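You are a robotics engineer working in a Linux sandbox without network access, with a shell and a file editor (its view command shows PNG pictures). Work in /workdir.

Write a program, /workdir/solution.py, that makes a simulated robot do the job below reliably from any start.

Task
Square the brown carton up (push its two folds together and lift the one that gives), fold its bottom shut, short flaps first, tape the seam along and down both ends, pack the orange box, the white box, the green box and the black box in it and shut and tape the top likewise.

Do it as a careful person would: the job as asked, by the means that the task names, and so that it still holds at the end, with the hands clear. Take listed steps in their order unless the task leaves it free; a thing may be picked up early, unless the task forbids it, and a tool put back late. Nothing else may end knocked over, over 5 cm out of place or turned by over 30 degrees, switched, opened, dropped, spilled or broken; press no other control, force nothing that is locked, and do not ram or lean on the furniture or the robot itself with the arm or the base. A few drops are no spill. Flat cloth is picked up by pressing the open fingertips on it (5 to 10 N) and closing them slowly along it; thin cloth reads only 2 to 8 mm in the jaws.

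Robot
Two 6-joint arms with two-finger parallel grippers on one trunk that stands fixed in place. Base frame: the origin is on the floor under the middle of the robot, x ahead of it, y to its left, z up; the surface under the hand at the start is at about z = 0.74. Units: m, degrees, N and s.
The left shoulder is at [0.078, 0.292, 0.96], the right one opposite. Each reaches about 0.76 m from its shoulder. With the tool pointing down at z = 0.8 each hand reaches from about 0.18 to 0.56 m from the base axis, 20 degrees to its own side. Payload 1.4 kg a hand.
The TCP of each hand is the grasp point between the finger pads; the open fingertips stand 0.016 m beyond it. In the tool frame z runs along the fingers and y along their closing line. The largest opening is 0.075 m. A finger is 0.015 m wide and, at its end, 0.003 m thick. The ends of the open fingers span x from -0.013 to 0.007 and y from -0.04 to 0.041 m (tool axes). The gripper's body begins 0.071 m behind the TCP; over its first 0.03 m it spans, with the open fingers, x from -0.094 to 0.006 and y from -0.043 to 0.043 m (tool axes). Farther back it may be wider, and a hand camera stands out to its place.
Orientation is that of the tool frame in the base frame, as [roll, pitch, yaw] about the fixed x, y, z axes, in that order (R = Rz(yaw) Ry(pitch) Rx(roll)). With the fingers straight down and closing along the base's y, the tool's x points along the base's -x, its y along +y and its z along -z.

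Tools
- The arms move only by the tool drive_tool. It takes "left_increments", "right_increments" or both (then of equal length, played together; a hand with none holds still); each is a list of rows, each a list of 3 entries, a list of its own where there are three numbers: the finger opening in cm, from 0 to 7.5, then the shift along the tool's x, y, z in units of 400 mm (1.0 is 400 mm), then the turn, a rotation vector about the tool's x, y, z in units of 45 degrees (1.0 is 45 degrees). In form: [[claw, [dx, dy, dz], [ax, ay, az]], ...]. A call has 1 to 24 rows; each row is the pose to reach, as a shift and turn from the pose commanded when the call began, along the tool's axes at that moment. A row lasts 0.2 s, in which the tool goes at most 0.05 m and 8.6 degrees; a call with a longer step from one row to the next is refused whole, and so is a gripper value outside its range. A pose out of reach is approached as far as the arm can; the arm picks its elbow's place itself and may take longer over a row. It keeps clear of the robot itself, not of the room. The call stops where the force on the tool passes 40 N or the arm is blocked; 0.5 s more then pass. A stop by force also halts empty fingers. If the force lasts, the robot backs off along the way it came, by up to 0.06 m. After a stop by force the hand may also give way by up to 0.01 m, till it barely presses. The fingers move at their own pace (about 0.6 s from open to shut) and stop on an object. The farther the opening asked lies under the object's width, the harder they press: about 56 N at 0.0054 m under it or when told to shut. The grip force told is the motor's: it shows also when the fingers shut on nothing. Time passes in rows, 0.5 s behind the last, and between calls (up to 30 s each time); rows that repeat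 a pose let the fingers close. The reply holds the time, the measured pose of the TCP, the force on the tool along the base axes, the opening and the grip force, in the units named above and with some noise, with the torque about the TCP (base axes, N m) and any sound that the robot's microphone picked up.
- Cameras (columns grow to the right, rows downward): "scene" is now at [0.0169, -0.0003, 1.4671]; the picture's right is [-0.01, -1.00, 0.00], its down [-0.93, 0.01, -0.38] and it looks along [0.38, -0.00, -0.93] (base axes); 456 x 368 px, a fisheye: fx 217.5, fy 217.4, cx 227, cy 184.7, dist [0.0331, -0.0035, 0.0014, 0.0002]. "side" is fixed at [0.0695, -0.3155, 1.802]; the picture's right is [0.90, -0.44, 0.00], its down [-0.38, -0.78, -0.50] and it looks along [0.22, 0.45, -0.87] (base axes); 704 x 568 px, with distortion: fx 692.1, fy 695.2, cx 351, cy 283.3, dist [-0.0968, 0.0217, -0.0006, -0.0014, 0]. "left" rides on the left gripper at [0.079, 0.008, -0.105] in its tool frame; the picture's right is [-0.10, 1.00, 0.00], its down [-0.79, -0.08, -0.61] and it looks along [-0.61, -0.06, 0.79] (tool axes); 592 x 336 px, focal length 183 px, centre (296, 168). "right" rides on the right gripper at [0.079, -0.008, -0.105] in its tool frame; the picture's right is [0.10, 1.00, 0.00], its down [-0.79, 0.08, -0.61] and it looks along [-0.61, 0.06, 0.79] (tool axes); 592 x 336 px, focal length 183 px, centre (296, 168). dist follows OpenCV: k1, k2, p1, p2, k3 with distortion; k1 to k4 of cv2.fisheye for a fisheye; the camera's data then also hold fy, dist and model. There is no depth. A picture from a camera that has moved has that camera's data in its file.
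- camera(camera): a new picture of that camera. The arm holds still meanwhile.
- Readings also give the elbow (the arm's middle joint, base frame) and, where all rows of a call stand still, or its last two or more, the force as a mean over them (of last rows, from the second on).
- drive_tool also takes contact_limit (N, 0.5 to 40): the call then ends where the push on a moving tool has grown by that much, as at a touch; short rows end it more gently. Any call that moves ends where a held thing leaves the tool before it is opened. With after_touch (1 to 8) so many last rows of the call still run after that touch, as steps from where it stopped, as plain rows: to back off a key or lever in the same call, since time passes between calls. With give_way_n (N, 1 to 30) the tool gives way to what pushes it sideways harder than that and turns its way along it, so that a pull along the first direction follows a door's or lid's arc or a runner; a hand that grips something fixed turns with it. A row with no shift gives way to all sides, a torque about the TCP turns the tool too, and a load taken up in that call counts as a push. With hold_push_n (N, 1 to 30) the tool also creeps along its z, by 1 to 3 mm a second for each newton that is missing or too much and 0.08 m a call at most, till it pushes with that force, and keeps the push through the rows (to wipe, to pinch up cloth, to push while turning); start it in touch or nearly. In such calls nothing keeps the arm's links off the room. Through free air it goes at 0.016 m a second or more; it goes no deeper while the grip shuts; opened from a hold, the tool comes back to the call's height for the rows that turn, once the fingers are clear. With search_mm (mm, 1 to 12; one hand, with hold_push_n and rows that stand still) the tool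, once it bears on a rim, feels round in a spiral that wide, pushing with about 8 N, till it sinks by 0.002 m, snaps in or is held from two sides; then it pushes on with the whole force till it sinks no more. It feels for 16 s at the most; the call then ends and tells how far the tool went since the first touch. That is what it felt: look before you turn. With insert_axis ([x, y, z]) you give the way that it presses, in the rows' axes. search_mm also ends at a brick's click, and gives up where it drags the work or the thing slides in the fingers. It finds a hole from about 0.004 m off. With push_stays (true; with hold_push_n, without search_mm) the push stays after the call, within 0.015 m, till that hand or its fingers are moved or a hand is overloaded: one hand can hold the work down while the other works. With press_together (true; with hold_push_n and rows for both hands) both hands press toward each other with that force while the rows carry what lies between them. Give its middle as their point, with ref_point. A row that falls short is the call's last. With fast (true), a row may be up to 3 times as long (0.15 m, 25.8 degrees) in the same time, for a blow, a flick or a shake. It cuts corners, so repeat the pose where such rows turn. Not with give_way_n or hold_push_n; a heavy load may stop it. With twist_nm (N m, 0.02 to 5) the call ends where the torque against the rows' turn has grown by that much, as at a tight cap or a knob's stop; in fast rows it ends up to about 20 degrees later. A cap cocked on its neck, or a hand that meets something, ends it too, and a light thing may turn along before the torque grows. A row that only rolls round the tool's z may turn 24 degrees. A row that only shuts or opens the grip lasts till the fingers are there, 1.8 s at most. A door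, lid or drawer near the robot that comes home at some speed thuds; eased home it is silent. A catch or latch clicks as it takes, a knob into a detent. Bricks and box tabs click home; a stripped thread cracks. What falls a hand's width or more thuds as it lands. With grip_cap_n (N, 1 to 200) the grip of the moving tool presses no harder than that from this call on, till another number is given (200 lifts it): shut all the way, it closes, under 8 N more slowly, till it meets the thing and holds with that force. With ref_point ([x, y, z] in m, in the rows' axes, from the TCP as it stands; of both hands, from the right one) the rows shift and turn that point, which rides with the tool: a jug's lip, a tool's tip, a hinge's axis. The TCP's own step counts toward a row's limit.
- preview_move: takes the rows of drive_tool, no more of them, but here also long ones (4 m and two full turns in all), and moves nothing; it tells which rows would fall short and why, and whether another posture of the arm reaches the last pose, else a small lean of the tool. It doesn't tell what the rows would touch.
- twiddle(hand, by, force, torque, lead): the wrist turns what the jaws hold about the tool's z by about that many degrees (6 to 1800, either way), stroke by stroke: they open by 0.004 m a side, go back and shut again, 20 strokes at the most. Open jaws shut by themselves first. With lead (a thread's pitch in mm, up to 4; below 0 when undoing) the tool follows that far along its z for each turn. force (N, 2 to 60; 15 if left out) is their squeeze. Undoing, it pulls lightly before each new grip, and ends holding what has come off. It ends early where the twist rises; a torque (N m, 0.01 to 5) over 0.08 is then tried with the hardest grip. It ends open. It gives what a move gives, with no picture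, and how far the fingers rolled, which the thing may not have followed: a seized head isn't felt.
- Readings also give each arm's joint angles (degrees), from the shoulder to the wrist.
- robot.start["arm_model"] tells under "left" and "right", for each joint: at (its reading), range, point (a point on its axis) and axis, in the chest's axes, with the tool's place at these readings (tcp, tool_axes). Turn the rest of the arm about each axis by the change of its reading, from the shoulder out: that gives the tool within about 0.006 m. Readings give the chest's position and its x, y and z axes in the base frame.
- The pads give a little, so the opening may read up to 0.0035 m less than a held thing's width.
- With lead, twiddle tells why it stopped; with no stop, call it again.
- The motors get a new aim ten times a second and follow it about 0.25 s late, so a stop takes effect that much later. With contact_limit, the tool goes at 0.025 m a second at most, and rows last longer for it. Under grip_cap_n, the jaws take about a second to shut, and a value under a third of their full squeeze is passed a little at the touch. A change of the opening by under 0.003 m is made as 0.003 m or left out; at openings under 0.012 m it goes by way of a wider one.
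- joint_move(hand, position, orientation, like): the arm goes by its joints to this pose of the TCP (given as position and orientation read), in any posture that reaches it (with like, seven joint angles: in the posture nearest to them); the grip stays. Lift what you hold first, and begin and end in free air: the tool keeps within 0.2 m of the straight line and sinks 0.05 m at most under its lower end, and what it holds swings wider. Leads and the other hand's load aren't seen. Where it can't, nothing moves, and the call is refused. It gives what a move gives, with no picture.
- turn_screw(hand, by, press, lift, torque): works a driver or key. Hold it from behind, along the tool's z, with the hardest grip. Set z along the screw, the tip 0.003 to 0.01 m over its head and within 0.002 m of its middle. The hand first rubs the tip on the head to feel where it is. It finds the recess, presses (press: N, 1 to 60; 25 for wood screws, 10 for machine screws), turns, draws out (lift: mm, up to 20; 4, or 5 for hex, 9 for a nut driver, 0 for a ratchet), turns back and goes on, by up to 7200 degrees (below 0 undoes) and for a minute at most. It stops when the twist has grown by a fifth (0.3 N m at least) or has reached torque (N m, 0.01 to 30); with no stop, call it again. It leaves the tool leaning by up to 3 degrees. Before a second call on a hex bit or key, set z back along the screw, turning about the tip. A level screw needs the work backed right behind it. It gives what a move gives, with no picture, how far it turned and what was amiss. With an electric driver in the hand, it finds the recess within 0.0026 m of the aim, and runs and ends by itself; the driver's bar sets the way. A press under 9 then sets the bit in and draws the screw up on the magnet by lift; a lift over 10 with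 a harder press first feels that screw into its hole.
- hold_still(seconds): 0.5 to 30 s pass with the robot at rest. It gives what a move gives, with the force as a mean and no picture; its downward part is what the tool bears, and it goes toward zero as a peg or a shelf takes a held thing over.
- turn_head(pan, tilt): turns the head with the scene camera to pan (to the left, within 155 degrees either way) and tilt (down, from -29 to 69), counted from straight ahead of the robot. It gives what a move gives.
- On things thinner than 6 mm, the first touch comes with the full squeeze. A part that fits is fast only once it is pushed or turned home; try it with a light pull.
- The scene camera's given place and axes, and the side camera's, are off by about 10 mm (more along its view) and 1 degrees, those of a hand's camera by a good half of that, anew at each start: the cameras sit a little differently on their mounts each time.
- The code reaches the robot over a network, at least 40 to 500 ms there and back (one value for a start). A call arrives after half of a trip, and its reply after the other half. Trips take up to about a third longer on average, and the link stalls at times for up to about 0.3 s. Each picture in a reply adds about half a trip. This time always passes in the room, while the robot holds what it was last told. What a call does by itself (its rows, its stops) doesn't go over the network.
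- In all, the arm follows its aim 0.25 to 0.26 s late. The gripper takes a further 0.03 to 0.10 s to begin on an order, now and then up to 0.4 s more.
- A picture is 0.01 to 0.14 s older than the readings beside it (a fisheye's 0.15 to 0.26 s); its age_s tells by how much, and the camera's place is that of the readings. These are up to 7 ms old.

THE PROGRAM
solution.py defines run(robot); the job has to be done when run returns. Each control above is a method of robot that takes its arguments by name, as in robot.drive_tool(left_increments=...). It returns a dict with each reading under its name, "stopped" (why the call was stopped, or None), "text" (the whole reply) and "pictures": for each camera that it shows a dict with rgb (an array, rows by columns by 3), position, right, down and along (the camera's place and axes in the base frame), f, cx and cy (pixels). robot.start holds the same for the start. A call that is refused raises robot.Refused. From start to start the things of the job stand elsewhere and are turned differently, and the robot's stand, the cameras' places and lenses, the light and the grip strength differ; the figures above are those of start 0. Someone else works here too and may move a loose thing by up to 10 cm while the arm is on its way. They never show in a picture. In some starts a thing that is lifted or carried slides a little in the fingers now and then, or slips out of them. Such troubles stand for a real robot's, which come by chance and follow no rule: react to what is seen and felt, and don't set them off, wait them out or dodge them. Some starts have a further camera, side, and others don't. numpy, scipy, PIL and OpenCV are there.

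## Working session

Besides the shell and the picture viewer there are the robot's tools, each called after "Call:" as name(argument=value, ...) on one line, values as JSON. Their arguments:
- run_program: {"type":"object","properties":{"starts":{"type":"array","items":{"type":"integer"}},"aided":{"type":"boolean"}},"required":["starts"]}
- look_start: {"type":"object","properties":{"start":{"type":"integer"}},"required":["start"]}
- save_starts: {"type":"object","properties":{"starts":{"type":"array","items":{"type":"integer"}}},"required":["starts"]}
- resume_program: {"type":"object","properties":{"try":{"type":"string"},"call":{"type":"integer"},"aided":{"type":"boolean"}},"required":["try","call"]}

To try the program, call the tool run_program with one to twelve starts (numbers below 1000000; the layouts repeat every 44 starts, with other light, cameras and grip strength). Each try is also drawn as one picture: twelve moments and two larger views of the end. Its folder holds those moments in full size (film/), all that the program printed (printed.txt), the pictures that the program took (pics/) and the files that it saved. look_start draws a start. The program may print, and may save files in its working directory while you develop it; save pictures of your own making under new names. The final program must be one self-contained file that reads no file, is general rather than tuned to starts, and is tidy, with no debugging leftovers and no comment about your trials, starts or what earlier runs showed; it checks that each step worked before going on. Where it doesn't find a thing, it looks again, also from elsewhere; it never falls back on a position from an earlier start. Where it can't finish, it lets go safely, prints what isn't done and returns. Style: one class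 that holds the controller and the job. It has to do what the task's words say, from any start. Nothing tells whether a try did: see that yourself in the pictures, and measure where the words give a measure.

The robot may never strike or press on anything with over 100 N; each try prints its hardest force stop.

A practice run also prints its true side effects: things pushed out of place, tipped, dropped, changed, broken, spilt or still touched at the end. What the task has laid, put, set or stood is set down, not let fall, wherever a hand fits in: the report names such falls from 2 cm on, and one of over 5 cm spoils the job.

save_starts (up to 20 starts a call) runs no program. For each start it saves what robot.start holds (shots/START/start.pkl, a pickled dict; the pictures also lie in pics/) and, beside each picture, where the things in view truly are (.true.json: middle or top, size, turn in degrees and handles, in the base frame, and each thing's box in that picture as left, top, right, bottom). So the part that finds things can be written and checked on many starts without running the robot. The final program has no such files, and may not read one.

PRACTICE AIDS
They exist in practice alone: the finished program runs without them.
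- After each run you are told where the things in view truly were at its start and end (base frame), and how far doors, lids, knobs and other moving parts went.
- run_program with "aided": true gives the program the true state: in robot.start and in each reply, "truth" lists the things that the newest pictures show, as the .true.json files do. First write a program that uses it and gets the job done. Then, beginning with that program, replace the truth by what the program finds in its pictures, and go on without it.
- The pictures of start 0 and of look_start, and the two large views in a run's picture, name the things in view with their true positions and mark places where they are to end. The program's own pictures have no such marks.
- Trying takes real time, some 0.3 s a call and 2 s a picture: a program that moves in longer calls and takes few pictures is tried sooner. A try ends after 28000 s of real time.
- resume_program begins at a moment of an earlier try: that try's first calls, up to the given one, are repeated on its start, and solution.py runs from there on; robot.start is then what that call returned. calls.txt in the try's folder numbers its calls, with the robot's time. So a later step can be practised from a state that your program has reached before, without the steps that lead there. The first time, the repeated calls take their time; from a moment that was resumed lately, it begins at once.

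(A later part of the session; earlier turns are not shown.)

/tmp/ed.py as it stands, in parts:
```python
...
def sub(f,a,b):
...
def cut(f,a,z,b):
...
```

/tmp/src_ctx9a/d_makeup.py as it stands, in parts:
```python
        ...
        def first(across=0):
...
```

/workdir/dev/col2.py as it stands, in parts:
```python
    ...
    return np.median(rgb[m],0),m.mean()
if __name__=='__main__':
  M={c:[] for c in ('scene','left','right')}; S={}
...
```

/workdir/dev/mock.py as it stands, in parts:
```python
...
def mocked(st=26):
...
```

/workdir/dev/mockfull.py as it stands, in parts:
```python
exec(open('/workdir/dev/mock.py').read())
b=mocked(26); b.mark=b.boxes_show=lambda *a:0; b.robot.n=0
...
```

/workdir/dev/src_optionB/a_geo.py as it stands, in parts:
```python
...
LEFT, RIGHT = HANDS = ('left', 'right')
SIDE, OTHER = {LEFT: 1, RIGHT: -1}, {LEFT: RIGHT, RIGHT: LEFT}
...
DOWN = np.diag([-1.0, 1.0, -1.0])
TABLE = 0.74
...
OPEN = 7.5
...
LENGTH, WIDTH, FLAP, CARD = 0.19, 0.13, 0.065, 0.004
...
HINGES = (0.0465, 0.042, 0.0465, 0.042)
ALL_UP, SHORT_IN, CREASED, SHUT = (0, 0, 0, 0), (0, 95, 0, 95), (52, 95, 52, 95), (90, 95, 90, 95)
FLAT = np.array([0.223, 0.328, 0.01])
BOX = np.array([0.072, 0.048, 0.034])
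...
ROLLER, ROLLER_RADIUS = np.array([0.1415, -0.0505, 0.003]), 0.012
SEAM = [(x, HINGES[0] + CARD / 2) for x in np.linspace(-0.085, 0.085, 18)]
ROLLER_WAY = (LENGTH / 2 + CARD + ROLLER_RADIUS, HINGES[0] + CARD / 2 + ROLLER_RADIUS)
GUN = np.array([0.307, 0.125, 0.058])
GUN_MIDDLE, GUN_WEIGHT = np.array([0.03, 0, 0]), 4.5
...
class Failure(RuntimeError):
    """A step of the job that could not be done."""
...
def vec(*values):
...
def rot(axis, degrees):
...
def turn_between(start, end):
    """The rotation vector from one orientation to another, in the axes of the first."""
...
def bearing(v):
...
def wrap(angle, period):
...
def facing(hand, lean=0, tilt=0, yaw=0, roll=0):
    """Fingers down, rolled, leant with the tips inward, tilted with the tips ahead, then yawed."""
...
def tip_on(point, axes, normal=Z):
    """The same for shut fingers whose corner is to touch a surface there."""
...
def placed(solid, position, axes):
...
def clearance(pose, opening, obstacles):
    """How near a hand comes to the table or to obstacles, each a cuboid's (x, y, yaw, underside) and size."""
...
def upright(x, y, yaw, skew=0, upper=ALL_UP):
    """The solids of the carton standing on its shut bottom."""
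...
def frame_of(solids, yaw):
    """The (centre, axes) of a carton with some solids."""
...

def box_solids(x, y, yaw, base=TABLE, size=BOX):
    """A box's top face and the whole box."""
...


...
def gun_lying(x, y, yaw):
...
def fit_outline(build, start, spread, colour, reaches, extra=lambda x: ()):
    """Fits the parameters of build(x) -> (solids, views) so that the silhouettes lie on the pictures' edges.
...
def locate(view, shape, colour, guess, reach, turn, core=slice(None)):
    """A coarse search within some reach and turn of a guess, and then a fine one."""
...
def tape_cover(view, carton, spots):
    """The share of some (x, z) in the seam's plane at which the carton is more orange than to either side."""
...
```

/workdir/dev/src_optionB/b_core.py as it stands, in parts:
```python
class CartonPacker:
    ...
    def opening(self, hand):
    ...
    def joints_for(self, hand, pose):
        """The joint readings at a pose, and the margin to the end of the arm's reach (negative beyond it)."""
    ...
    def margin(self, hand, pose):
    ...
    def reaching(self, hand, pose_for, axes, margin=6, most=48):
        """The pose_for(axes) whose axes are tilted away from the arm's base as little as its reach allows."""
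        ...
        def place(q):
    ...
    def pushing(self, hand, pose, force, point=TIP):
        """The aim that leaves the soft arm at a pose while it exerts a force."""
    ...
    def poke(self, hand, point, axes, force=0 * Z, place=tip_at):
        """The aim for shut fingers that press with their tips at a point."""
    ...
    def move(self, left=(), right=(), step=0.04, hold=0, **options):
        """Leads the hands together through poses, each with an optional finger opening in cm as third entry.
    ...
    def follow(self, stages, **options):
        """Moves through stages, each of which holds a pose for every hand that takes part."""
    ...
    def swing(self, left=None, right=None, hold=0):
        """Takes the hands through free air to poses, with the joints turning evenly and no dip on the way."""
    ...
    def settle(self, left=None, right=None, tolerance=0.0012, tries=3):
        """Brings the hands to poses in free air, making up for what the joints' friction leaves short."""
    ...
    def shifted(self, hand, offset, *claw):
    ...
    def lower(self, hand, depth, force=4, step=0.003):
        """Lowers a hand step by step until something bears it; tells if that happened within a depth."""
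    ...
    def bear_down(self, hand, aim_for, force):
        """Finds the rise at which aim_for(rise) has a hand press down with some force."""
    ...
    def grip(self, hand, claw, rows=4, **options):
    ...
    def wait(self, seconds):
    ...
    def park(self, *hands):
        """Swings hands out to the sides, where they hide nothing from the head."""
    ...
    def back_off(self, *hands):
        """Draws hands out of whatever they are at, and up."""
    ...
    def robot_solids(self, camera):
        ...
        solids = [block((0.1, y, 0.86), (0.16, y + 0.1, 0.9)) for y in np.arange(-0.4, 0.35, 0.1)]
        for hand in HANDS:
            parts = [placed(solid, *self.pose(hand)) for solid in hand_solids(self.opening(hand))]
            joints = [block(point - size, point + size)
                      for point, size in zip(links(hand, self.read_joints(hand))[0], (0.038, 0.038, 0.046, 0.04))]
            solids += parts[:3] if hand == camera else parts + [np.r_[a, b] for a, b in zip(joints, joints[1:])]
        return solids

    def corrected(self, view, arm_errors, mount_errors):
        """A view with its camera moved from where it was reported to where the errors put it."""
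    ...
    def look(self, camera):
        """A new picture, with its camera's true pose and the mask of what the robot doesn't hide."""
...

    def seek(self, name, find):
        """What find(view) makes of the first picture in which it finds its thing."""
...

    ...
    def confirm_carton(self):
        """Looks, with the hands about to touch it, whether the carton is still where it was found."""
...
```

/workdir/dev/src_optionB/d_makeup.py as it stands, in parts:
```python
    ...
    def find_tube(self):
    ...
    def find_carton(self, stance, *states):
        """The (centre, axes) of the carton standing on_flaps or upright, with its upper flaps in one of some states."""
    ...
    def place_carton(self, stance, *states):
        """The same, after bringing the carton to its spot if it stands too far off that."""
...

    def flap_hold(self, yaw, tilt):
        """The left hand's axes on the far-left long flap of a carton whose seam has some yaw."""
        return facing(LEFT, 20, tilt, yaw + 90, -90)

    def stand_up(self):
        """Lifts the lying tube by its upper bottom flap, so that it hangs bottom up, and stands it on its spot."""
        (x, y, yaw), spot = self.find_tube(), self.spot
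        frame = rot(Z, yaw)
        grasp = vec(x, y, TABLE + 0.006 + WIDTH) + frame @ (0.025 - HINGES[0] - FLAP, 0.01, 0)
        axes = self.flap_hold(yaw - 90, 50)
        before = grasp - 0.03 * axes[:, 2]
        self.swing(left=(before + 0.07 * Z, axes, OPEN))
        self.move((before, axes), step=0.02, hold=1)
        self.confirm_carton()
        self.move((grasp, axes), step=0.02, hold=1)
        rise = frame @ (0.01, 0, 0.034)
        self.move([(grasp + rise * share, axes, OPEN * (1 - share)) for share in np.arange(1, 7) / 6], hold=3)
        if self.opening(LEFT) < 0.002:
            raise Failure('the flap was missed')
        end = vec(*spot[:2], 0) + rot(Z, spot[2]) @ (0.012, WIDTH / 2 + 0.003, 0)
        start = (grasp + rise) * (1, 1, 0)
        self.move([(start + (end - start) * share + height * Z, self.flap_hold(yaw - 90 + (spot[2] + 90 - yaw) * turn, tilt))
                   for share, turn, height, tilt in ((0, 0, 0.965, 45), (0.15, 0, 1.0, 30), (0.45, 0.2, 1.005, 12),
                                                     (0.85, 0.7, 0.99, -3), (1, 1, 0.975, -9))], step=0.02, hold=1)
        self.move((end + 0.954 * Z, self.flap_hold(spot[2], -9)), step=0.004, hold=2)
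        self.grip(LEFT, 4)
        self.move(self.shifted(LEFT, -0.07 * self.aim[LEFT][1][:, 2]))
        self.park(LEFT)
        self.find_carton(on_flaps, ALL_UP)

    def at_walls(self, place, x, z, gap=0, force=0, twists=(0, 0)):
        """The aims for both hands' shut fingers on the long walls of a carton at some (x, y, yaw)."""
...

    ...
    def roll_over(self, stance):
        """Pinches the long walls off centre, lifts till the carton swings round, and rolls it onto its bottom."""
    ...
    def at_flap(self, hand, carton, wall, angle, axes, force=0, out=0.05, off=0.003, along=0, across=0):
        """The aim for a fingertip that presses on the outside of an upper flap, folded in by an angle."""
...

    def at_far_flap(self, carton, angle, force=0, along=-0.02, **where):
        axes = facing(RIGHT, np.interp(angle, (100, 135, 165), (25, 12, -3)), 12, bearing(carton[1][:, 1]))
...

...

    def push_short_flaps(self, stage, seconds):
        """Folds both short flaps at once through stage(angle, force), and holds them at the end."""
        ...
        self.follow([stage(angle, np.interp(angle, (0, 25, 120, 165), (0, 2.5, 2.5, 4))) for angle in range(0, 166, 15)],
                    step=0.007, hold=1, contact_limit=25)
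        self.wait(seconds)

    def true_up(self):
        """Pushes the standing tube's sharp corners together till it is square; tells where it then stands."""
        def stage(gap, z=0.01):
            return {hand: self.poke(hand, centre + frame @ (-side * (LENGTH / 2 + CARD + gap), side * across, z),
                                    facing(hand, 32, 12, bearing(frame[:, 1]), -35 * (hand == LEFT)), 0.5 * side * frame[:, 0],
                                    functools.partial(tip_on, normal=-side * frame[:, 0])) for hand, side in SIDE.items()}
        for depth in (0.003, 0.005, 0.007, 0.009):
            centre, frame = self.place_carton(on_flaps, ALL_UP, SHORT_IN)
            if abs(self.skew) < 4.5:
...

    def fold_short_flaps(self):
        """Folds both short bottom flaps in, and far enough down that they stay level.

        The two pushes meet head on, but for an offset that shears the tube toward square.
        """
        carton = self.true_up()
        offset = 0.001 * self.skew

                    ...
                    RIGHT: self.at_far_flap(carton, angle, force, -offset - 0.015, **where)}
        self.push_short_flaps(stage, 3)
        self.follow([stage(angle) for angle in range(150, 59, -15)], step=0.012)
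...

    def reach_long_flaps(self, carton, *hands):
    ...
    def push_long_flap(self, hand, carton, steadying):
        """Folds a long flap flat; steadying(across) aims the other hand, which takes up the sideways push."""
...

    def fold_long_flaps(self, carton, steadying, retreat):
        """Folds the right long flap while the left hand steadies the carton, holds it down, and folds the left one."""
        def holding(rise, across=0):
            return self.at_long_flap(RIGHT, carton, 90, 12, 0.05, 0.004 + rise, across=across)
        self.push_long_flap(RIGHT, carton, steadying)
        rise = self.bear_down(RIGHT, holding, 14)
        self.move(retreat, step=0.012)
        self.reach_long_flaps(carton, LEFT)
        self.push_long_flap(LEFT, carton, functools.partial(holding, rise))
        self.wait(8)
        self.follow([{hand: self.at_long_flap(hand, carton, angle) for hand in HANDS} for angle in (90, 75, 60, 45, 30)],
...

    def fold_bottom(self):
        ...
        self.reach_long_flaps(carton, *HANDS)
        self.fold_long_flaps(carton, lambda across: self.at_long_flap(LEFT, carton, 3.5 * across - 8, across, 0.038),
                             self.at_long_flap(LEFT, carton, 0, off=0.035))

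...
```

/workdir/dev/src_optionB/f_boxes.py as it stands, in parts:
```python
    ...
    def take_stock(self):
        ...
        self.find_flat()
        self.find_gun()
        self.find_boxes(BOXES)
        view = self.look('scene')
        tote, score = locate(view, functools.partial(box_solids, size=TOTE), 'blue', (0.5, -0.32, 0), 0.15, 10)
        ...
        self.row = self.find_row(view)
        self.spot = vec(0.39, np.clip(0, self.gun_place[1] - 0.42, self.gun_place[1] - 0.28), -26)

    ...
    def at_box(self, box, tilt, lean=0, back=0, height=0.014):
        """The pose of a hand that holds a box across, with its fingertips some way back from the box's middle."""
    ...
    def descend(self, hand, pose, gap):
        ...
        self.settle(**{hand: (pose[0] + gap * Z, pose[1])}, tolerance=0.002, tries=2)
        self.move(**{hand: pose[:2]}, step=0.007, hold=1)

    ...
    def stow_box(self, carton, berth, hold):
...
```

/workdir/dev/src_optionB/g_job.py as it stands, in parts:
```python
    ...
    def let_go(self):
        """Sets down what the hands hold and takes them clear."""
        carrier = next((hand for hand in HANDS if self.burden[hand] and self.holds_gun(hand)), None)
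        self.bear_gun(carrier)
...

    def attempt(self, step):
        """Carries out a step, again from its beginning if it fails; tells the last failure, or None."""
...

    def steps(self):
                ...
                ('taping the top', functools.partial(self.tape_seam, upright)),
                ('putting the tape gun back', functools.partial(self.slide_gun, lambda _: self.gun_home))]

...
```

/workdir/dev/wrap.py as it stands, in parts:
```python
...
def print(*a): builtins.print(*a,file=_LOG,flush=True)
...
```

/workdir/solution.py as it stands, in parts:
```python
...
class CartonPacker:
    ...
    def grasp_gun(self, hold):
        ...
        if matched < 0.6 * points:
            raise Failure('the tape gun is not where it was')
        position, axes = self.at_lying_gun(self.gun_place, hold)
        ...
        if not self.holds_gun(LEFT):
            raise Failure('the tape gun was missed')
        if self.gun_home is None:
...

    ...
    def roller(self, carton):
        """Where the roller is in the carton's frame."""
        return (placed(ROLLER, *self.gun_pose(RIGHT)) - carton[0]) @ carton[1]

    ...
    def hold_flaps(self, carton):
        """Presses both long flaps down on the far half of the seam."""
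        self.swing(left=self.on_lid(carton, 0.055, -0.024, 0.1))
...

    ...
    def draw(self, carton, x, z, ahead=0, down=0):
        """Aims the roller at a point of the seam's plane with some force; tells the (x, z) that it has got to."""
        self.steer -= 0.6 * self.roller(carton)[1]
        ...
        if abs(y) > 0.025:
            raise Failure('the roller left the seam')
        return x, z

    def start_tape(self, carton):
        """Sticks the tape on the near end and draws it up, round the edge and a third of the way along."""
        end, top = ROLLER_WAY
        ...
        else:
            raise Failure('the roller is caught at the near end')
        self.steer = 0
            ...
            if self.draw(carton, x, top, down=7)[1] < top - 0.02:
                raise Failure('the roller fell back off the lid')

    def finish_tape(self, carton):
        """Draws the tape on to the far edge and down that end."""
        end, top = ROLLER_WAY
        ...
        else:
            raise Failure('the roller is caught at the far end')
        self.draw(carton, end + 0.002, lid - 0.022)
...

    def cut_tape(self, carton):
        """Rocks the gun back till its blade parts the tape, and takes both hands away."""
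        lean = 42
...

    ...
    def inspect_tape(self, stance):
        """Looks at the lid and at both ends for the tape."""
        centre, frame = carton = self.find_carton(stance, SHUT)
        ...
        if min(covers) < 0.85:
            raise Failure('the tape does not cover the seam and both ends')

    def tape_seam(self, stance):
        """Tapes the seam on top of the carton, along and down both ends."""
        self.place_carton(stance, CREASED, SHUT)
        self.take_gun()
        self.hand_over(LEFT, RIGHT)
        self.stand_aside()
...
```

```bash
cd /workdir; python3 - <<'E'
exec(open('/workdir/dev/ed.py').read())
D='d_makeup.py'
cut(D,'    def flap_hold(','    def at_walls(','''    def flap_hold(self, yaw, tilt):
        """The right hand's axes on the right long flap of a carton whose seam has some yaw."""
        return facing(RIGHT, 20, tilt, yaw - 90, -90)

    def stand_up(self):
        """Lifts the lying tube by its upper bottom flap, so that it hangs bottom up, and stands it on its spot."""
        (x, y, yaw), spot = self.find_tube(), self.spot
        frame = rot(Z, yaw)
        grasp = vec(x, y, TABLE + 0.006 + WIDTH) + frame @ (0.025 - HINGES[0] - FLAP, -0.01, 0)
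        axes = self.flap_hold(yaw + 90, 50)
        before = grasp - 0.03 * axes[:, 2]
        self.swing(right=(before + 0.07 * Z, axes, OPEN))
        self.move(right=(before, axes), step=0.02, hold=1)
        self.confirm_carton()
        self.move(right=(grasp, axes), step=0.02, hold=1)
        rise = frame @ (0.01, 0, 0.034)
        self.move(right=[(grasp + rise * share, axes, OPEN * (1 - share)) for share in np.arange(1, 7) / 6], hold=3)
        if self.opening(RIGHT) < 0.002:
            raise Failure('the flap was missed')
        start, end = (grasp + rise) * (1, 1, 0), vec(*spot[:2], 0) + rot(Z, spot[2]) @ (0.012, -WIDTH / 2 - 0.003, 0)
        way = ((0, 0, 0.965, 45), (0.15, 0, 1.0, 30), (0.45, 0.2, 1.005, 12), (0.85, 0.7, 0.99, -3), (1, 1, 0.975, -9))
        self.move(right=[(start + (end - start) * share + height * Z, self.flap_hold(np.interp(turn, (0, 1), (yaw + 90, spot[2])), tilt))
                         for share, turn, height, tilt in way], step=0.02, hold=1)
        self.move(right=(end + 0.954 * Z, self.flap_hold(spot[2], -9)), step=0.004, hold=2)
        self.grip(RIGHT, 4)
        self.move(right=self.shifted(RIGHT, -0.07 * self.aim[RIGHT][1][:, 2]))
        self.park(RIGHT)
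        self.find_carton(on_flaps, ALL_UP)

''')
cut(D,'    def at_far_flap(','    def push_short_flaps(','''    def at_short_flap(self, hand, carton, angle, force=0, **where):
        """The left hand works on the far short flap and the right one on the near one, their pushes head on."""
        wall, leans, roll = (1, (25, 12, -3), 0) if hand == LEFT else (3, (28, 15, 0), -10)
        axes = facing(hand, np.interp(angle, (100, 135, 165), leans), 12.5, bearing(-carton[1][:, 1]), roll)
        return self.at_flap(hand, carton, wall, angle, axes, force, along=0.02, **where)

    def at_long_flap(self, hand, carton, angle, force=0, out=0.048, off=0.004, **where):
        wall, skew = (2, 0) if hand == LEFT else (0, -10)
        axes = facing(hand, np.interp(angle, (10, 90), (65, 42)), 15, bearing(carton[1][:, 0]) + skew)
        return self.at_flap(hand, carton, wall, angle, axes, force, out, off, 0.008, **where)

''')
sub(D,'step=0.007, hold=1, contact_limit=25)','step=0.007, hold=1)')
cut(D,'        def stage(gap, z=0.01):','        for depth in','''        def stage(gap, z=0.01):
            return {hand: self.poke(hand, centre + frame @ (side * (LENGTH / 2 + CARD + gap), -side * across, z),
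                                    facing(hand, 32, 12, bearing(-frame[:, 1]), -35 * (hand == RIGHT)), -0.5 * side * frame[:, 0],
                                    functools.partial(tip_on, normal=side * frame[:, 0])) for hand, side in SIDE.items()}
''')
sub(D,'self.place_carton(on_flaps, ALL_UP, SHORT_IN)','self.place_carton(on_flaps, ALL_UP, HALF_IN, SHORT_IN)')
cut(D,'    def fold_short_flaps(','        self.push_short_flaps(stage, 3)','''    def fold_short_flaps(self):
        """Folds both short bottom flaps in, and far enough down that they stay level."""
        carton = self.true_up()

        def stage(*push, **where):
            return {hand: self.at_short_flap(hand, carton, *push, **where) for hand in HANDS}
''')
cut(D,'    def fold_long_flaps(','        self.wait(8)','''    def fold_long_flaps(self, carton, steadying, retreat):
        """Folds the left long flap while the right hand steadies the carton, holds it down, and folds the right one."""
        def holding(rise, across=0):
            return self.at_long_flap(LEFT, carton, 90, 12, 0.05, 0.004 + rise, across=-across)
        self.push_long_flap(LEFT, carton, steadying)
        rise = self.bear_down(LEFT, holding, 14)
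        self.move(right=retreat, step=0.012)
        self.reach_long_flaps(carton, RIGHT)
        self.push_long_flap(RIGHT, carton, functools.partial(holding, rise))
''')
cut(D,'        self.fold_long_flaps(carton, lambda across',None,'''        self.fold_long_flaps(carton, lambda across: self.at_long_flap(RIGHT, carton, 3.5 * across - 8, across, 0.038),
                             self.at_long_flap(RIGHT, carton, 0, off=0.035))

    def fold_top(self):
        """The boxes stop the near short flap from taking a set, so the right hand holds it down for the first long flap."""
        carton = self.place_carton(upright, ALL_UP, HALF_IN, (0, 95, 0, 60))
        far = functools.partial(self.at_short_flap, LEFT, carton)

        def near(angle, force=0, **where):
            axes = facing(RIGHT, 0, np.interp(angle, (30, 90), (45, 32)), bearing(carton[1][:, 0]) + 12)
            return self.at_flap(RIGHT, carton, 3, min(angle, 95), axes, force, along=-0.022, **where)

        def holding(rise, across=0):
            return near(95, 10, off=0.003 + rise, across=across)
        self.push_short_flaps(lambda *push, **where: {LEFT: far(*push, **where), RIGHT: near(*push, **where)}, 4)
        self.move([far(angle) for angle in range(150, 59, -15)], step=0.012)
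        self.move(far(60, out=0.07, off=0.09))
        rise = self.bear_down(RIGHT, holding, 16)
        self.reach_long_flaps(carton, LEFT)
        self.fold_long_flaps(carton, functools.partial(holding, rise),
                             [near(95), near(90, off=0.03), near(90, out=0.02, off=0.11)])

''')
sub('a_geo.py','ALL_UP, SHORT_IN, CREASED, SHUT = (0, 0, 0, 0), (0, 95, 0, 95), (52, 95, 52, 95), (90, 95, 90, 95)',
 'ALL_UP, HALF_IN, SHORT_IN = (0, 0, 0, 0), (0, 58, 0, 58), (0, 95, 0, 95)\nCREASED, SHUT = (52, 95, 52, 95), (90, 95, 90, 95)')
sub('f_boxes.py','np.clip(0, self.gun_place[1] - 0.42, self.gun_place[1] - 0.28), -26)','np.clip(0, self.gun_place[1] - 0.42, self.gun_place[1] - 0.33), 26)')
E
tail -c 200 src/d_makeup.py | cat -A | tail -3; head -c 100 src/e_tape.py | cat -A | head -2; tail -c 100 src/c_calib.py | cat -A | tail -2; tail -c 80 src/e_tape.py | cat -A | tail -2
```

```text
        self.fold_long_flaps(carton, functools.partial(holding, rise),$
                             [near(95), near(90, off=0.03), near(90, out=0.02, off=0.11)])$
$
    # ---- The tape gun ----$
$
        self.fit_errors([self.look('scene')] + views, flat)$
$
        self.inspect_tape(stance)$
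$
```

```bash
cd /workdir; cat > src/e_tape.py <<'E'
    # ---- The tape gun. A hold is the pose of the left hand in the gun's frame. ----

    TAPING_HOLD = (vec(-0.092, -0.017, -0.002), rot(X, 180))
    SHIFTING_HOLDS = [(vec(-0.085, -0.017, 0.002), rot(Z, turn) @ rot(Y, -tilt) @ DOWN)
                      for turn, tilt in ((0, 0), (180, 0), (0, 15), (180, 15), (0, 30), (0, 42))]

    def find_gun(self):
        def find(view):
            for guess, reach, turn in ((self.gun_place, 0.14, 30), ((0.44, 0.2, 0), 0.36, 180)):
                if guess is not None and (found := locate(view, gun_lying, 'red', guess, reach, turn))[1] > 0.45:
                    return found[0]
            return None
        self.gun_place = self.seek('tape gun', find)

    def at_lying_gun(self, place, hold, rise=0):
        frame = rot(Z, place[2])
        return vec(*place[:2], TABLE + GUN[2] / 2 + rise) + frame @ hold[0], frame @ hold[1]

    def holds_gun(self):
        return self.claw[LEFT] == 0 and abs(self.opening(LEFT) - 0.022) < 0.005

    def grasp_gun(self, hold):
        """Grips the lying gun, after a last look at it from close by."""
        middle, axes = self.at_lying_gun(self.gun_place, (vec(-0.04, -0.01, 0), hold[1]))
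        self.swing((*self.reaching(LEFT, lambda axes: (middle - 0.16 * axes[:, 2], axes), axes, 2), 6), hold=2)
        view = self.look(LEFT)
        self.gun_place, [(points, matched)] = fit_outline(lambda x: (gun_lying(*x), [view]), self.gun_place,
                                                          (0.01, 0.01, 4), 'red', (14, 6, 3))
        if matched < 0.6 * max(points, 30):
            raise Failure('the tape gun is not where it was')
        position, axes = self.at_lying_gun(self.gun_place, hold)
        self.move((position - 0.05 * axes[:, 2], axes))
        self.settle((position, axes))
        self.grip(LEFT, 0)
        if not self.holds_gun():
            raise Failure('the tape gun was missed')
        self.burden[LEFT] = GUN_WEIGHT * Z, (GUN_MIDDLE - hold[0]) @ hold[1]

    def release_gun(self, position, axes):
        """Sets the gun down from just over the mat and takes the hand away."""
        self.settle((position + 0.015 * Z, axes), tolerance=0.002, tries=2)
        self.move((position - 0.003 * Z, axes), step=0.004, hold=1)
        self.burden[LEFT] = None
        self.move((position, axes), hold=2)
        self.grip(LEFT, 6)
        self.move([(position - 0.05 * axes[:, 2], axes), (position - 0.05 * axes[:, 2] + 0.06 * Z, axes)])
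        self.park(LEFT)

    def plan_shift(self, goal):
        """The best (cost, hold, poses) for taking the lying gun to a goal, or as far toward it as the arm can."""
        plans = []
        for (rank, hold), laps in itertools.product(enumerate(self.SHIFTING_HOLDS), (0, -360, 360)):
            (start, axes), (end, _) = (self.at_lying_gun(place, hold) for place in (self.gun_place, goal))
            turn = wrap(goal[2] - self.gun_place[2], 360) + laps
            way = [(start + (end - start) * share, rot(Z, turn * share) @ axes) for share in np.linspace(0, 1, 13)]
            poses = list(itertools.takewhile(lambda pose: self.margin(LEFT, pose) > 3, way))
            if len(poses) > 1 and abs(turn) < 270 and clearance(way[0], 0.06, [bounds(self.solids)]) > 0.003:
                plans.append((abs(turn) / 100 + rank / 10 + (len(way) - len(poses)) / 3, hold, poses))
        if not plans:
            raise Failure('the tape gun is out of reach')
        return min(plans, key=lambda plan: plan[0])

    def shift_gun(self, goal):
        """Takes the gun, just clear of the mat, to some (x, y, yaw); if it lies by the carton, to the left first."""
        for _ in range(5):
            self.find_gun()
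            x, y, yaw = self.gun_place
            if np.hypot(x - goal[0], y - goal[1]) < 0.02 and abs(wrap(yaw - goal[2], 360)) < 8:
                return
            _, hold, poses = self.plan_shift(vec(x, goal[1], yaw) if y < self.spot[1] + 0.17 else goal)
            self.grasp_gun(hold)
            self.move([(position + 0.015 * Z, axes) for position, axes in poses], step=0.012)
            self.release_gun(*poses[-1])
            self.gun_place = vec(*placed(-hold[0] @ hold[1], *poses[-1])[:2], bearing((poses[-1][1] @ hold[1].T)[:, 0]))
        raise Failure('the tape gun could not be brought to its place')

    def put_gun_down(self):
        self.swing(self.at_lying_gun(self.gun_place, self.TAPING_HOLD, 0.2))
        self.move(self.at_lying_gun(self.gun_place, self.TAPING_HOLD, 0.04))
        self.release_gun(*self.at_lying_gun(self.gun_place, self.TAPING_HOLD))

    # ---- Taping ----

    def at_seam(self, carton, point, lean, force=0 * Z):
        """The left hand's aim for the roller at a point of the carton's frame, with the gun leaning ahead."""
        (centre, frame), (grasp, axes) = carton, self.TAPING_HOLD
        gun = frame @ rot(Y, lean) @ np.c_[-Z, -X, Y]
        pose = centre + frame @ point + gun @ (grasp - ROLLER), gun @ axes
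        return self.pushing(LEFT, pose, frame @ force, (ROLLER - grasp) @ axes)

    def roller(self, carton):
        """Where the roller is in the carton's frame."""
        grasp, axes = self.TAPING_HOLD
        return (placed((ROLLER - grasp) @ axes, *self.pose(LEFT)) - carton[0]) @ carton[1]

    def on_lid(self, carton, x, y, height, force=0, lean=41):
        """The aim for the right hand's shut fingers, their sloping backs lying across the seam and pressing down."""
        centre, frame = carton
        point = centre + frame @ (x, y, HINGES[0] + CARD / 2 + height)
        axes = facing(RIGHT, lean, 6, bearing(frame[:, 0]), 90)
        return (*self.pushing(RIGHT, tip_on(point, axes), -force * Z), 0)

    def hold_flaps(self, carton):
        """Presses both long flaps down on the far half of the seam."""
        self.swing(right=self.on_lid(carton, 0.055, 0.024, 0.1))
        self.settle(right=self.on_lid(carton, 0.055, 0.024, 0.05), tries=2)
        self.confirm_carton()
        self.move(right=[self.on_lid(carton, 0.055, y, height, force) for y, height, force in
                         ((0.024, 0.036, 2), (0.022, 0.02, 7), (0.019, 0.008, 10), (0.018, 0, 12))], step=0.008, hold=1)

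    def brace(self, carton):
        """Takes the right hand off the seam and presses on the carton beside it."""
        self.move(right=[self.on_lid(carton, 0.055, 0.018, 0), self.on_lid(carton, 0.055, 0.01, 0.03),
                         self.on_lid(carton, 0.03, -0.045, 0.03, lean=43)], step=0.015)
        self.settle(right=self.on_lid(carton, 0.01, -0.045, 0.012, lean=43), tries=2)
        self.move(right=[self.on_lid(carton, 0.01, -0.045, 0, force, 43) for force in (0, 12)], step=0.006, hold=1)

    def draw(self, carton, x, z, ahead=0, down=0):
        """Aims the roller at a point of the seam's plane with some force; tells the (x, z) that it has got to."""
        self.steer -= 0.6 * self.roller(carton)[1]
        lean = np.interp(x, (-0.04, 0.08), (15, 42))
        self.move(self.at_seam(carton, vec(x, self.steer, z), lean, vec(ahead, 0, -down)), step=0.008, hold=1)
        x, y, z = self.roller(carton)
        if abs(y) > 0.025:
            raise Failure('the roller left the seam')
        return x, z

    def start_tape(self, carton):
        """Sticks the tape on the near end and draws it up, round the edge and a third of the way along."""
        end, top = ROLLER_WAY
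        self.move([self.at_seam(carton, point, 15) for point in (vec(-0.15, 0.05, 0.06), vec(-0.135, 0, -0.015))])
        self.settle(self.at_seam(carton, vec(-end - 0.012, 0, 0), 15))
        self.steer = 0
        self.draw(carton, -end, 0, 2)
        wall = np.median([self.draw(carton, -end, height, 5)[0] for height in np.arange(0, 0.04, 0.009)])
        for height in np.arange(0.04, top + 0.028, 0.004):
            if self.draw(carton, -end, height, 3.3 + 100 * max(height - top, 0))[0] > wall + 0.013:
                break
        else:
            raise Failure('the roller is caught at the near end')
        self.steer = 0
        for x in np.arange(wall + 0.018, -0.025, 0.014):
            if self.draw(carton, x, top, down=7)[1] < top - 0.02:
                raise Failure('the roller fell back off the lid')

    def finish_tape(self, carton):
        """Draws the tape on to the far edge and down that end."""
        end, top = ROLLER_WAY
        lid = np.median([self.draw(carton, x, top, down=7)[1] for x in np.linspace(self.roller(carton)[0], 0.08, 7)[1:]])
        for x in np.arange(0.085, end + 0.036, 0.005):
            x, z = self.draw(carton, x, top, down=6)
            if z < lid - 0.005 and x > end - 0.01:
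                break
        else:
            raise Failure('the roller is caught at the far end')
        self.draw(carton, end + 0.002, lid - 0.022)
        self.draw(carton, end, lid - 0.022, -2.5, 0.5)
        for height in np.linspace(lid - 0.022, 0.008, 4):
            self.heard = ''
            self.draw(carton, end, height, -5, 0.5)

    def cut_tape(self, carton):
        """Rocks the gun back till its blade parts the tape, and takes both hands away."""
        lean = 42
        while 'snap' not in self.heard and lean > 26:
            lean -= 4
            self.move(self.at_seam(carton, vec(ROLLER_WAY[0], self.steer, 0.008), lean, -4 * X), hold=1)
        self.move([self.at_seam(carton, vec(*point), lean) for *point, lean in (
            (0.135, 0, 0.008, lean), (0.15, 0, 0.03, 24), (0.16, 0, 0.06, 15), (0.15, 0.04, 0.09, 10),
            (0.1, 0.12, 0.1, 10))], step=0.015)
        self.move(right=self.shifted(RIGHT, 0.08 * Z))
        self.park(RIGHT)

    def inspect_tape(self, stance):
        """Looks at the lid and at both ends for the tape."""
        centre, frame = carton = self.find_carton(stance, SHUT)
        yaw, end = bearing(frame[:, 0]), LENGTH / 2 + CARD
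        covers = [tape_cover(self.look('scene'), carton, SEAM)]
        poses = {LEFT: (centre + frame @ (0.18, 0.09, 0.062), facing(LEFT, 33, -10, yaw, -140), OPEN),
                 RIGHT: (centre + frame @ (-0.088, -0.086, 0.076), facing(RIGHT, 30, 33, yaw, 34), OPEN)}
        raised = {hand: (position + 0.05 * Z, *rest) for hand, (position, *rest) in poses.items()}
        self.swing(**raised)
        self.move(**poses, hold=2)
        for hand in HANDS:
            covers.append(tape_cover(self.look(hand), carton, [(SIDE[hand] * end, z) for z in np.linspace(0.036, 0.014, 8)]))
        self.move(**raised)
        self.park(*HANDS)
        if min(covers) < 0.85:
            raise Failure('the tape does not cover the seam and both ends')

    def tape_seam(self, stance):
        """Tapes the seam on top of the carton, along and down both ends.

        The gun is first turned on the mat, since the far end needs a hold that its place of rest doesn't allow.
        """
        self.shift_gun(vec(0.41, self.gun_home[1] - 0.05, -105))
        self.hold_flaps(self.place_carton(stance, CREASED, SHUT))
        carton = self.find_carton(stance, SHUT)
        self.grasp_gun(self.TAPING_HOLD)
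        self.move([self.shifted(LEFT, height * Z) for height in (0.01, 0.05, 0.2)], step=0.025)
        self.swing(self.at_seam(carton, vec(-0.13, 0.1, 0.13), 15), hold=2)
        self.start_tape(carton)
        self.brace(carton)
        self.finish_tape(carton)
        self.cut_tape(carton)
        self.put_gun_down()
        self.inspect_tape(stance)

E
python3 - <<'E'
exec(open('/workdir/dev/ed.py').read())
sub('a_geo.py','def box_solids(','''def bounds(solids):
    """The obstacle that takes up the same room as a carton with some solids."""
    yaw = bearing(solids[0][4] - solids[0][0])
    corners = np.concatenate(solids) @ rot(Z, yaw)
    middle = rot(Z, yaw) @ (corners.min(0) + corners.max(0)) / 2
    return (*middle[:2], yaw, corners[:, 2].min()), np.ptp(corners, axis=0)


def box_solids(''')
cut('g_job.py','        carrier = next(','    def attempt(','''        gun_aloft = self.burden[LEFT] and self.holds_gun() and self.pose(LEFT)[0][2] > TABLE + 0.06
        if not gun_aloft:
            self.burden[LEFT] = None
            for hand in HANDS:
                if self.claw[hand] == 0 and self.opening(hand) > 0.002:
                    with contextlib.suppress(Stopped):
                        self.lower(hand, 0.25, 5, 0.005)
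                    self.grip(hand, self.opening(hand) * 100 + 1.2)
        self.back_off(*HANDS)
        self.park(RIGHT)
        if gun_aloft:
            self.put_gun_down()
        self.park(LEFT)

''')
sub('g_job.py',"functools.partial(self.slide_gun, lambda _: self.gun_home))]","lambda: self.shift_gun(self.gun_home))]")
sub('f_boxes.py','''        self.find_gun()
''','''        self.find_gun()
        self.gun_home = self.gun_place
''')
cut('b_core.py','''        for hand in HANDS:
            if all(burden is None''','    def seek(self','''        for hand in HANDS:
            if self.burden[hand] is None:
                self.swing(hold=2, **{hand: (vec(0.44, 0.16 * SIDE[hand], 1.08), facing(hand, 8, 16, -20 * SIDE[hand]), OPEN)})
                view = self.look(hand)
                self.park(hand)
                yield view

''')
E
cat > /tmp/dry.py <<'E'
exec(open('/workdir/dev/mock.py').read())
def dry(y,x=0.39,yaw=26,gy=None):
    b=mocked(26); b.spot=vec(x,y,yaw); gy=gy or y+0.38; b.gun_home=vec(0.42,gy,8); b.low.clear(); out=[]
    for n in ('confirm_carton','wait'): setattr(b,n,lambda *a:None)
    def rep(t):
        out.append('%s %s'%(t,'/'.join('%d'%min((x[0] for x in b.low if x[1]==h),default=99) for h in HANDS))); 
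        if V: b.rep(t)
        b.low.clear()
    def fc(stance,*s): b.solids=stance(x,y,yaw,0,s[0]); b.skew=0; return frame_of(b.solids,yaw)
    b.find_carton=fc; b.find_tube=lambda:vec(np.clip(x,0.35,0.43),gy-0.31,0); b.opening=lambda h:0.022 if h==LEFT else 0.047
    b.stand_up(); rep('stand'); b.fold_short_flaps(); rep('short')
    b.fold_short_flaps=lambda:None; b.fold_bottom(); rep('long')
    for stance in (on_flaps,upright):
        c=fc(stance,SHUT); b.hold_flaps(c); b.brace(c); rep('hold')
        b.swing(b.at_seam(c,vec(-0.13,0.1,0.13),15)); b.low.clear(); b.move([b.at_seam(c,vec(*p),l) for *p,l in ((-0.15,0.05,0.06,15),(-0.135,0,-0.015,15),(-0.111,0,0.06,15),(-0.04,0,0.06,15),(0.08,0,0.06,42),(0.12,0,0.06,42),(0.111,0,0.008,42))]); b.steer=0; b.cut_tape(c); rep('tape')
    b.park(*HANDS); b.roll_over(on_flaps); rep('roll')
    c=fc(upright,ALL_UP); b.lower=lambda *a:None; b.holds_box=lambda h:True
    for berth in b.BERTHS:
        b.swing(right=b.at_box(vec(0.38,-0.4,0,0.81),10,0,0.015,0.019)); b.stow_box(c,berth,(10,0,0.015,0.019))
    rep('pack'); b.park(*HANDS); b.fold_top(); rep('top')
    print(x,y,yaw,' | '.join(out))
V=False
if __name__=='__main__':
    for y in (-0.1,-0.07,-0.04,0,0.03): dry(y,gy={-0.1:0.23,-0.07:0.26,-0.04:0.29,0:0.38,0.03:0.45}[y])
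    for x,yaw in ((0.36,26),(0.42,26),(0.39,18),(0.39,34)): dry(0,x,yaw)
E
python3 /tmp/dry.py
```

```text
Traceback (most recent call last):
  File "/tmp/dry.py", line 24, in <module>
    for y in (-0.1,-0.07,-0.04,0,0.03): dry(y,gy={-0.1:0.23,-0.07:0.26,-0.04:0.29,0:0.38,0.03:0.45}[y])
                                        ~~~^^^^^^^^^^^^^^^^^^^^^^^^^^^^^^^^^^^^^^^^^^^^^^^^^^^^^^^^^^^^
  File "/tmp/dry.py", line 12, in dry
    b.fold_short_flaps=lambda:None; b.fold_bottom(); rep('long')
                                    ~~~~~~~~~~~~~^^
  File "<string>", line 1142, in fold_bottom
  File "<string>", line 1127, in fold_long_flaps
  File "<string>", line 1121, in push_long_flap
Failure: a long flap did not fold
```

```bash
cd /workdir; python3 - <<'E'
s=open('/tmp/dry.py').read()
s=s.replace("    b.find_carton=fc;","""    def plf(hand,carton,steadying):
        b.follow([{hand:b.at_long_flap(hand,carton,a,f,0.05),OTHER[hand]:steadying(f*np.cos(np.radians(a)))} for a,f in ((-10,0),(10,4),(20,6),(45,5),(60,5),(75,5),(90,5))])
    b.push_long_flap=plf; b.bear_down=lambda h,f,F:b.move(**{h:f(0)}) or 0
    b.find_carton=fc;""")
open('/workdir/dev/dry2.py','w').write(s)
E
python3 dev/dry2.py
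```

```text
Traceback (most recent call last):
  File "/workdir/dev/dry2.py", line 27, in <module>
    for y in (-0.1,-0.07,-0.04,0,0.03): dry(y,gy={-0.1:0.23,-0.07:0.26,-0.04:0.29,0:0.38,0.03:0.45}[y])
                                        ~~~^^^^^^^^^^^^^^^^^^^^^^^^^^^^^^^^^^^^^^^^^^^^^^^^^^^^^^^^^^^^
  File "/workdir/dev/dry2.py", line 22, in dry
    b.swing(right=b.at_box(vec(0.38,-0.4,0,0.81),10,0,0.015,0.019)); b.stow_box(c,berth,(10,0,0.015,0.019))
                                                                     ~~~~~~~~~~^^^^^^^^^^^^^^^^^^^^^^^^^^^^
  File "<string>", line 1592, in stow_box
Failure: a box did not go into its place
```

```bash
cd /workdir; sed -i 's/b.lower=lambda \*a:None/b.lower=lambda h,*a:b.move(**{h:b.shifted(h,-0.014*Z)})/' dev/dry2.py; python3 dev/dry2.py
```

```text
0.39 -0.1 26 stand 99/18 | short 7/18 | long 18/3 | hold 99/0 | tape 37/2 | hold 99/14 | tape 32/15 | roll 13/12 | pack 99/2 | top 6/6
0.39 -0.07 26 stand 99/18 | short 6/18 | long 18/6 | hold 99/2 | tape 33/5 | hold 99/17 | tape 31/18 | roll 15/16 | pack 99/1 | top 6/6
0.39 -0.04 26 stand 99/18 | short 6/17 | long 18/6 | hold 99/4 | tape 30/8 | hold 99/18 | tape 30/18 | roll 18/18 | pack 99/-1 | top 6/7
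0.39 0 26 stand 99/18 | short 6/12 | long 18/8 | hold 99/5 | tape 23/11 | hold 99/18 | tape 23/18 | roll 17/18 | pack 99/-7 | top 6/7
0.39 0.03 26 stand 99/17 | short 6/9 | long 18/8 | hold 99/3 | tape 17/12 | hold 99/18 | tape 17/18 | roll 14/18 | pack 99/-16 | top 6/15
0.36 0 26 stand 99/18 | short 6/6 | long 18/7 | hold 99/14 | tape 23/16 | hold 99/18 | tape 20/18 | roll 13/18 | pack 99/0 | top 6/14
0.42 0 26 stand 99/15 | short 6/17 | long 18/6 | hold 99/-9 | tape 23/3 | hold 99/11 | tape 23/17 | roll 18/18 | pack 99/-23 | top 6/7
0.39 0 18 stand 99/18 | short 6/0 | long 18/18 | hold 99/18 | tape 15/18 | hold 99/18 | tape 15/18 | roll 18/18 | pack 99/-3 | top 8/13
0.39 0 34 stand 99/15 | short 6/18 | long 18/6 | hold 99/-14 | tape 31/-1 | hold 99/7 | tape 26/12 | roll 11/14 | pack 99/-10 | top 6/8
```

```bash
cd /workdir; cat > /tmp/d3.py <<'E'
exec(open('/workdir/dev/dry2.py').read().split("if __name__")[0])
for x,y,yaw in ((0.38,-0.04,24),(0.37,-0.04,24),(0.38,-0.05,26),(0.41,-0.015,32),(0.35,-0.065,16),(0.35,-0.015,16),(0.41,-0.065,32),(0.38,-0.1,24)): dry(y,x,yaw,0.38 if y>-0.09 else 0.23)
b=mocked(26); c=frame_of(upright(0.39,-0.04,26),26); hold=(10,0,0.015,0.019)
for along,base,lean in b.BERTHS:
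    centre,frame=c
    place = centre * (1, 1, 0) + frame @ (along, -0.012, TABLE + base)
    position, axes = b.at_box(vec(*place[:2], bearing(frame[:, 1]), place[2]), *hold)
    edge, turn = place + BOX[1] / 2 * frame[:, 0], rot(frame[:, 1], lean)
    position, axes = edge + turn @ (position - edge), turn @ axes; inward=0.001*lean*frame[:,0]
    over = b.reaching(RIGHT, lambda axes: ((position + inward) * (1, 1, 0) + (TABLE + 0.225) * Z, axes), axes, 3)
    print([round(b.margin(RIGHT,p)) for p in ((position,axes),(position+inward+0.06*Z,axes),over)], turn_between(axes,over[1]).round(), b.joints_for(RIGHT,over)[0].round())
E
python3 /tmp/d3.py
```

```text
0.38 -0.04 24 stand 99/18 | short 6/11 | long 18/7 | hold 99/10 | tape 28/12 | hold 99/18 | tape 28/18 | roll 18/18 | pack 99/0 | top 6/7
0.37 -0.04 24 stand 99/18 | short 7/9 | long 18/6 | hold 99/12 | tape 28/13 | hold 99/18 | tape 27/18 | roll 18/18 | pack 99/2 | top 6/6
0.38 -0.05 26 stand 99/18 | short 6/17 | long 18/7 | hold 99/6 | tape 31/9 | hold 99/18 | tape 30/18 | roll 16/18 | pack 99/1 | top 6/7
0.41 -0.015 32 stand 99/14 | short 6/18 | long 18/6 | hold 99/-15 | tape 31/-5 | hold 99/3 | tape 30/9 | roll 15/12 | pack 99/-13 | top 6/6
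0.35 -0.065 16 stand 99/18 | short 6/-7 | long 18/7 | hold 99/18 | tape 25/18 | hold 99/18 | tape 25/18 | roll 18/18 | pack 99/5 | top 6/17
0.35 -0.015 16 stand 99/18 | short 6/-11 | long 18/18 | hold 99/15 | tape 16/18 | hold 99/15 | tape 16/18 | roll 15/18 | pack 99/3 | top 7/18
0.41 -0.065 32 stand 99/15 | short 6/18 | long 18/0 | hold 99/-20 | tape 37/-7 | hold 99/3 | tape 32/6 | roll 10/7 | pack 99/-5 | top 6/6
0.38 -0.1 24 stand 99/17 | short 6/18 | long 18/6 | hold 99/5 | tape 35/6 | hold 99/18 | tape 32/18 | roll 14/14 | pack 99/3 | top 6/7
[23, 9, 5] [14. -2. -3.] [ 36.  29.  71.  83.  77. -81.]
[38, 34, 7] [0. 0. 0.] [ 36.  33.  64.  81.  80. -80.]
[14, -2, 5] [15. -2. -4.] [ 35.  29.  70.  83.  77. -81.]
[38, 27, 7] [0. 0. 0.] [ 36.  33.  64.  81.  80. -80.]
```

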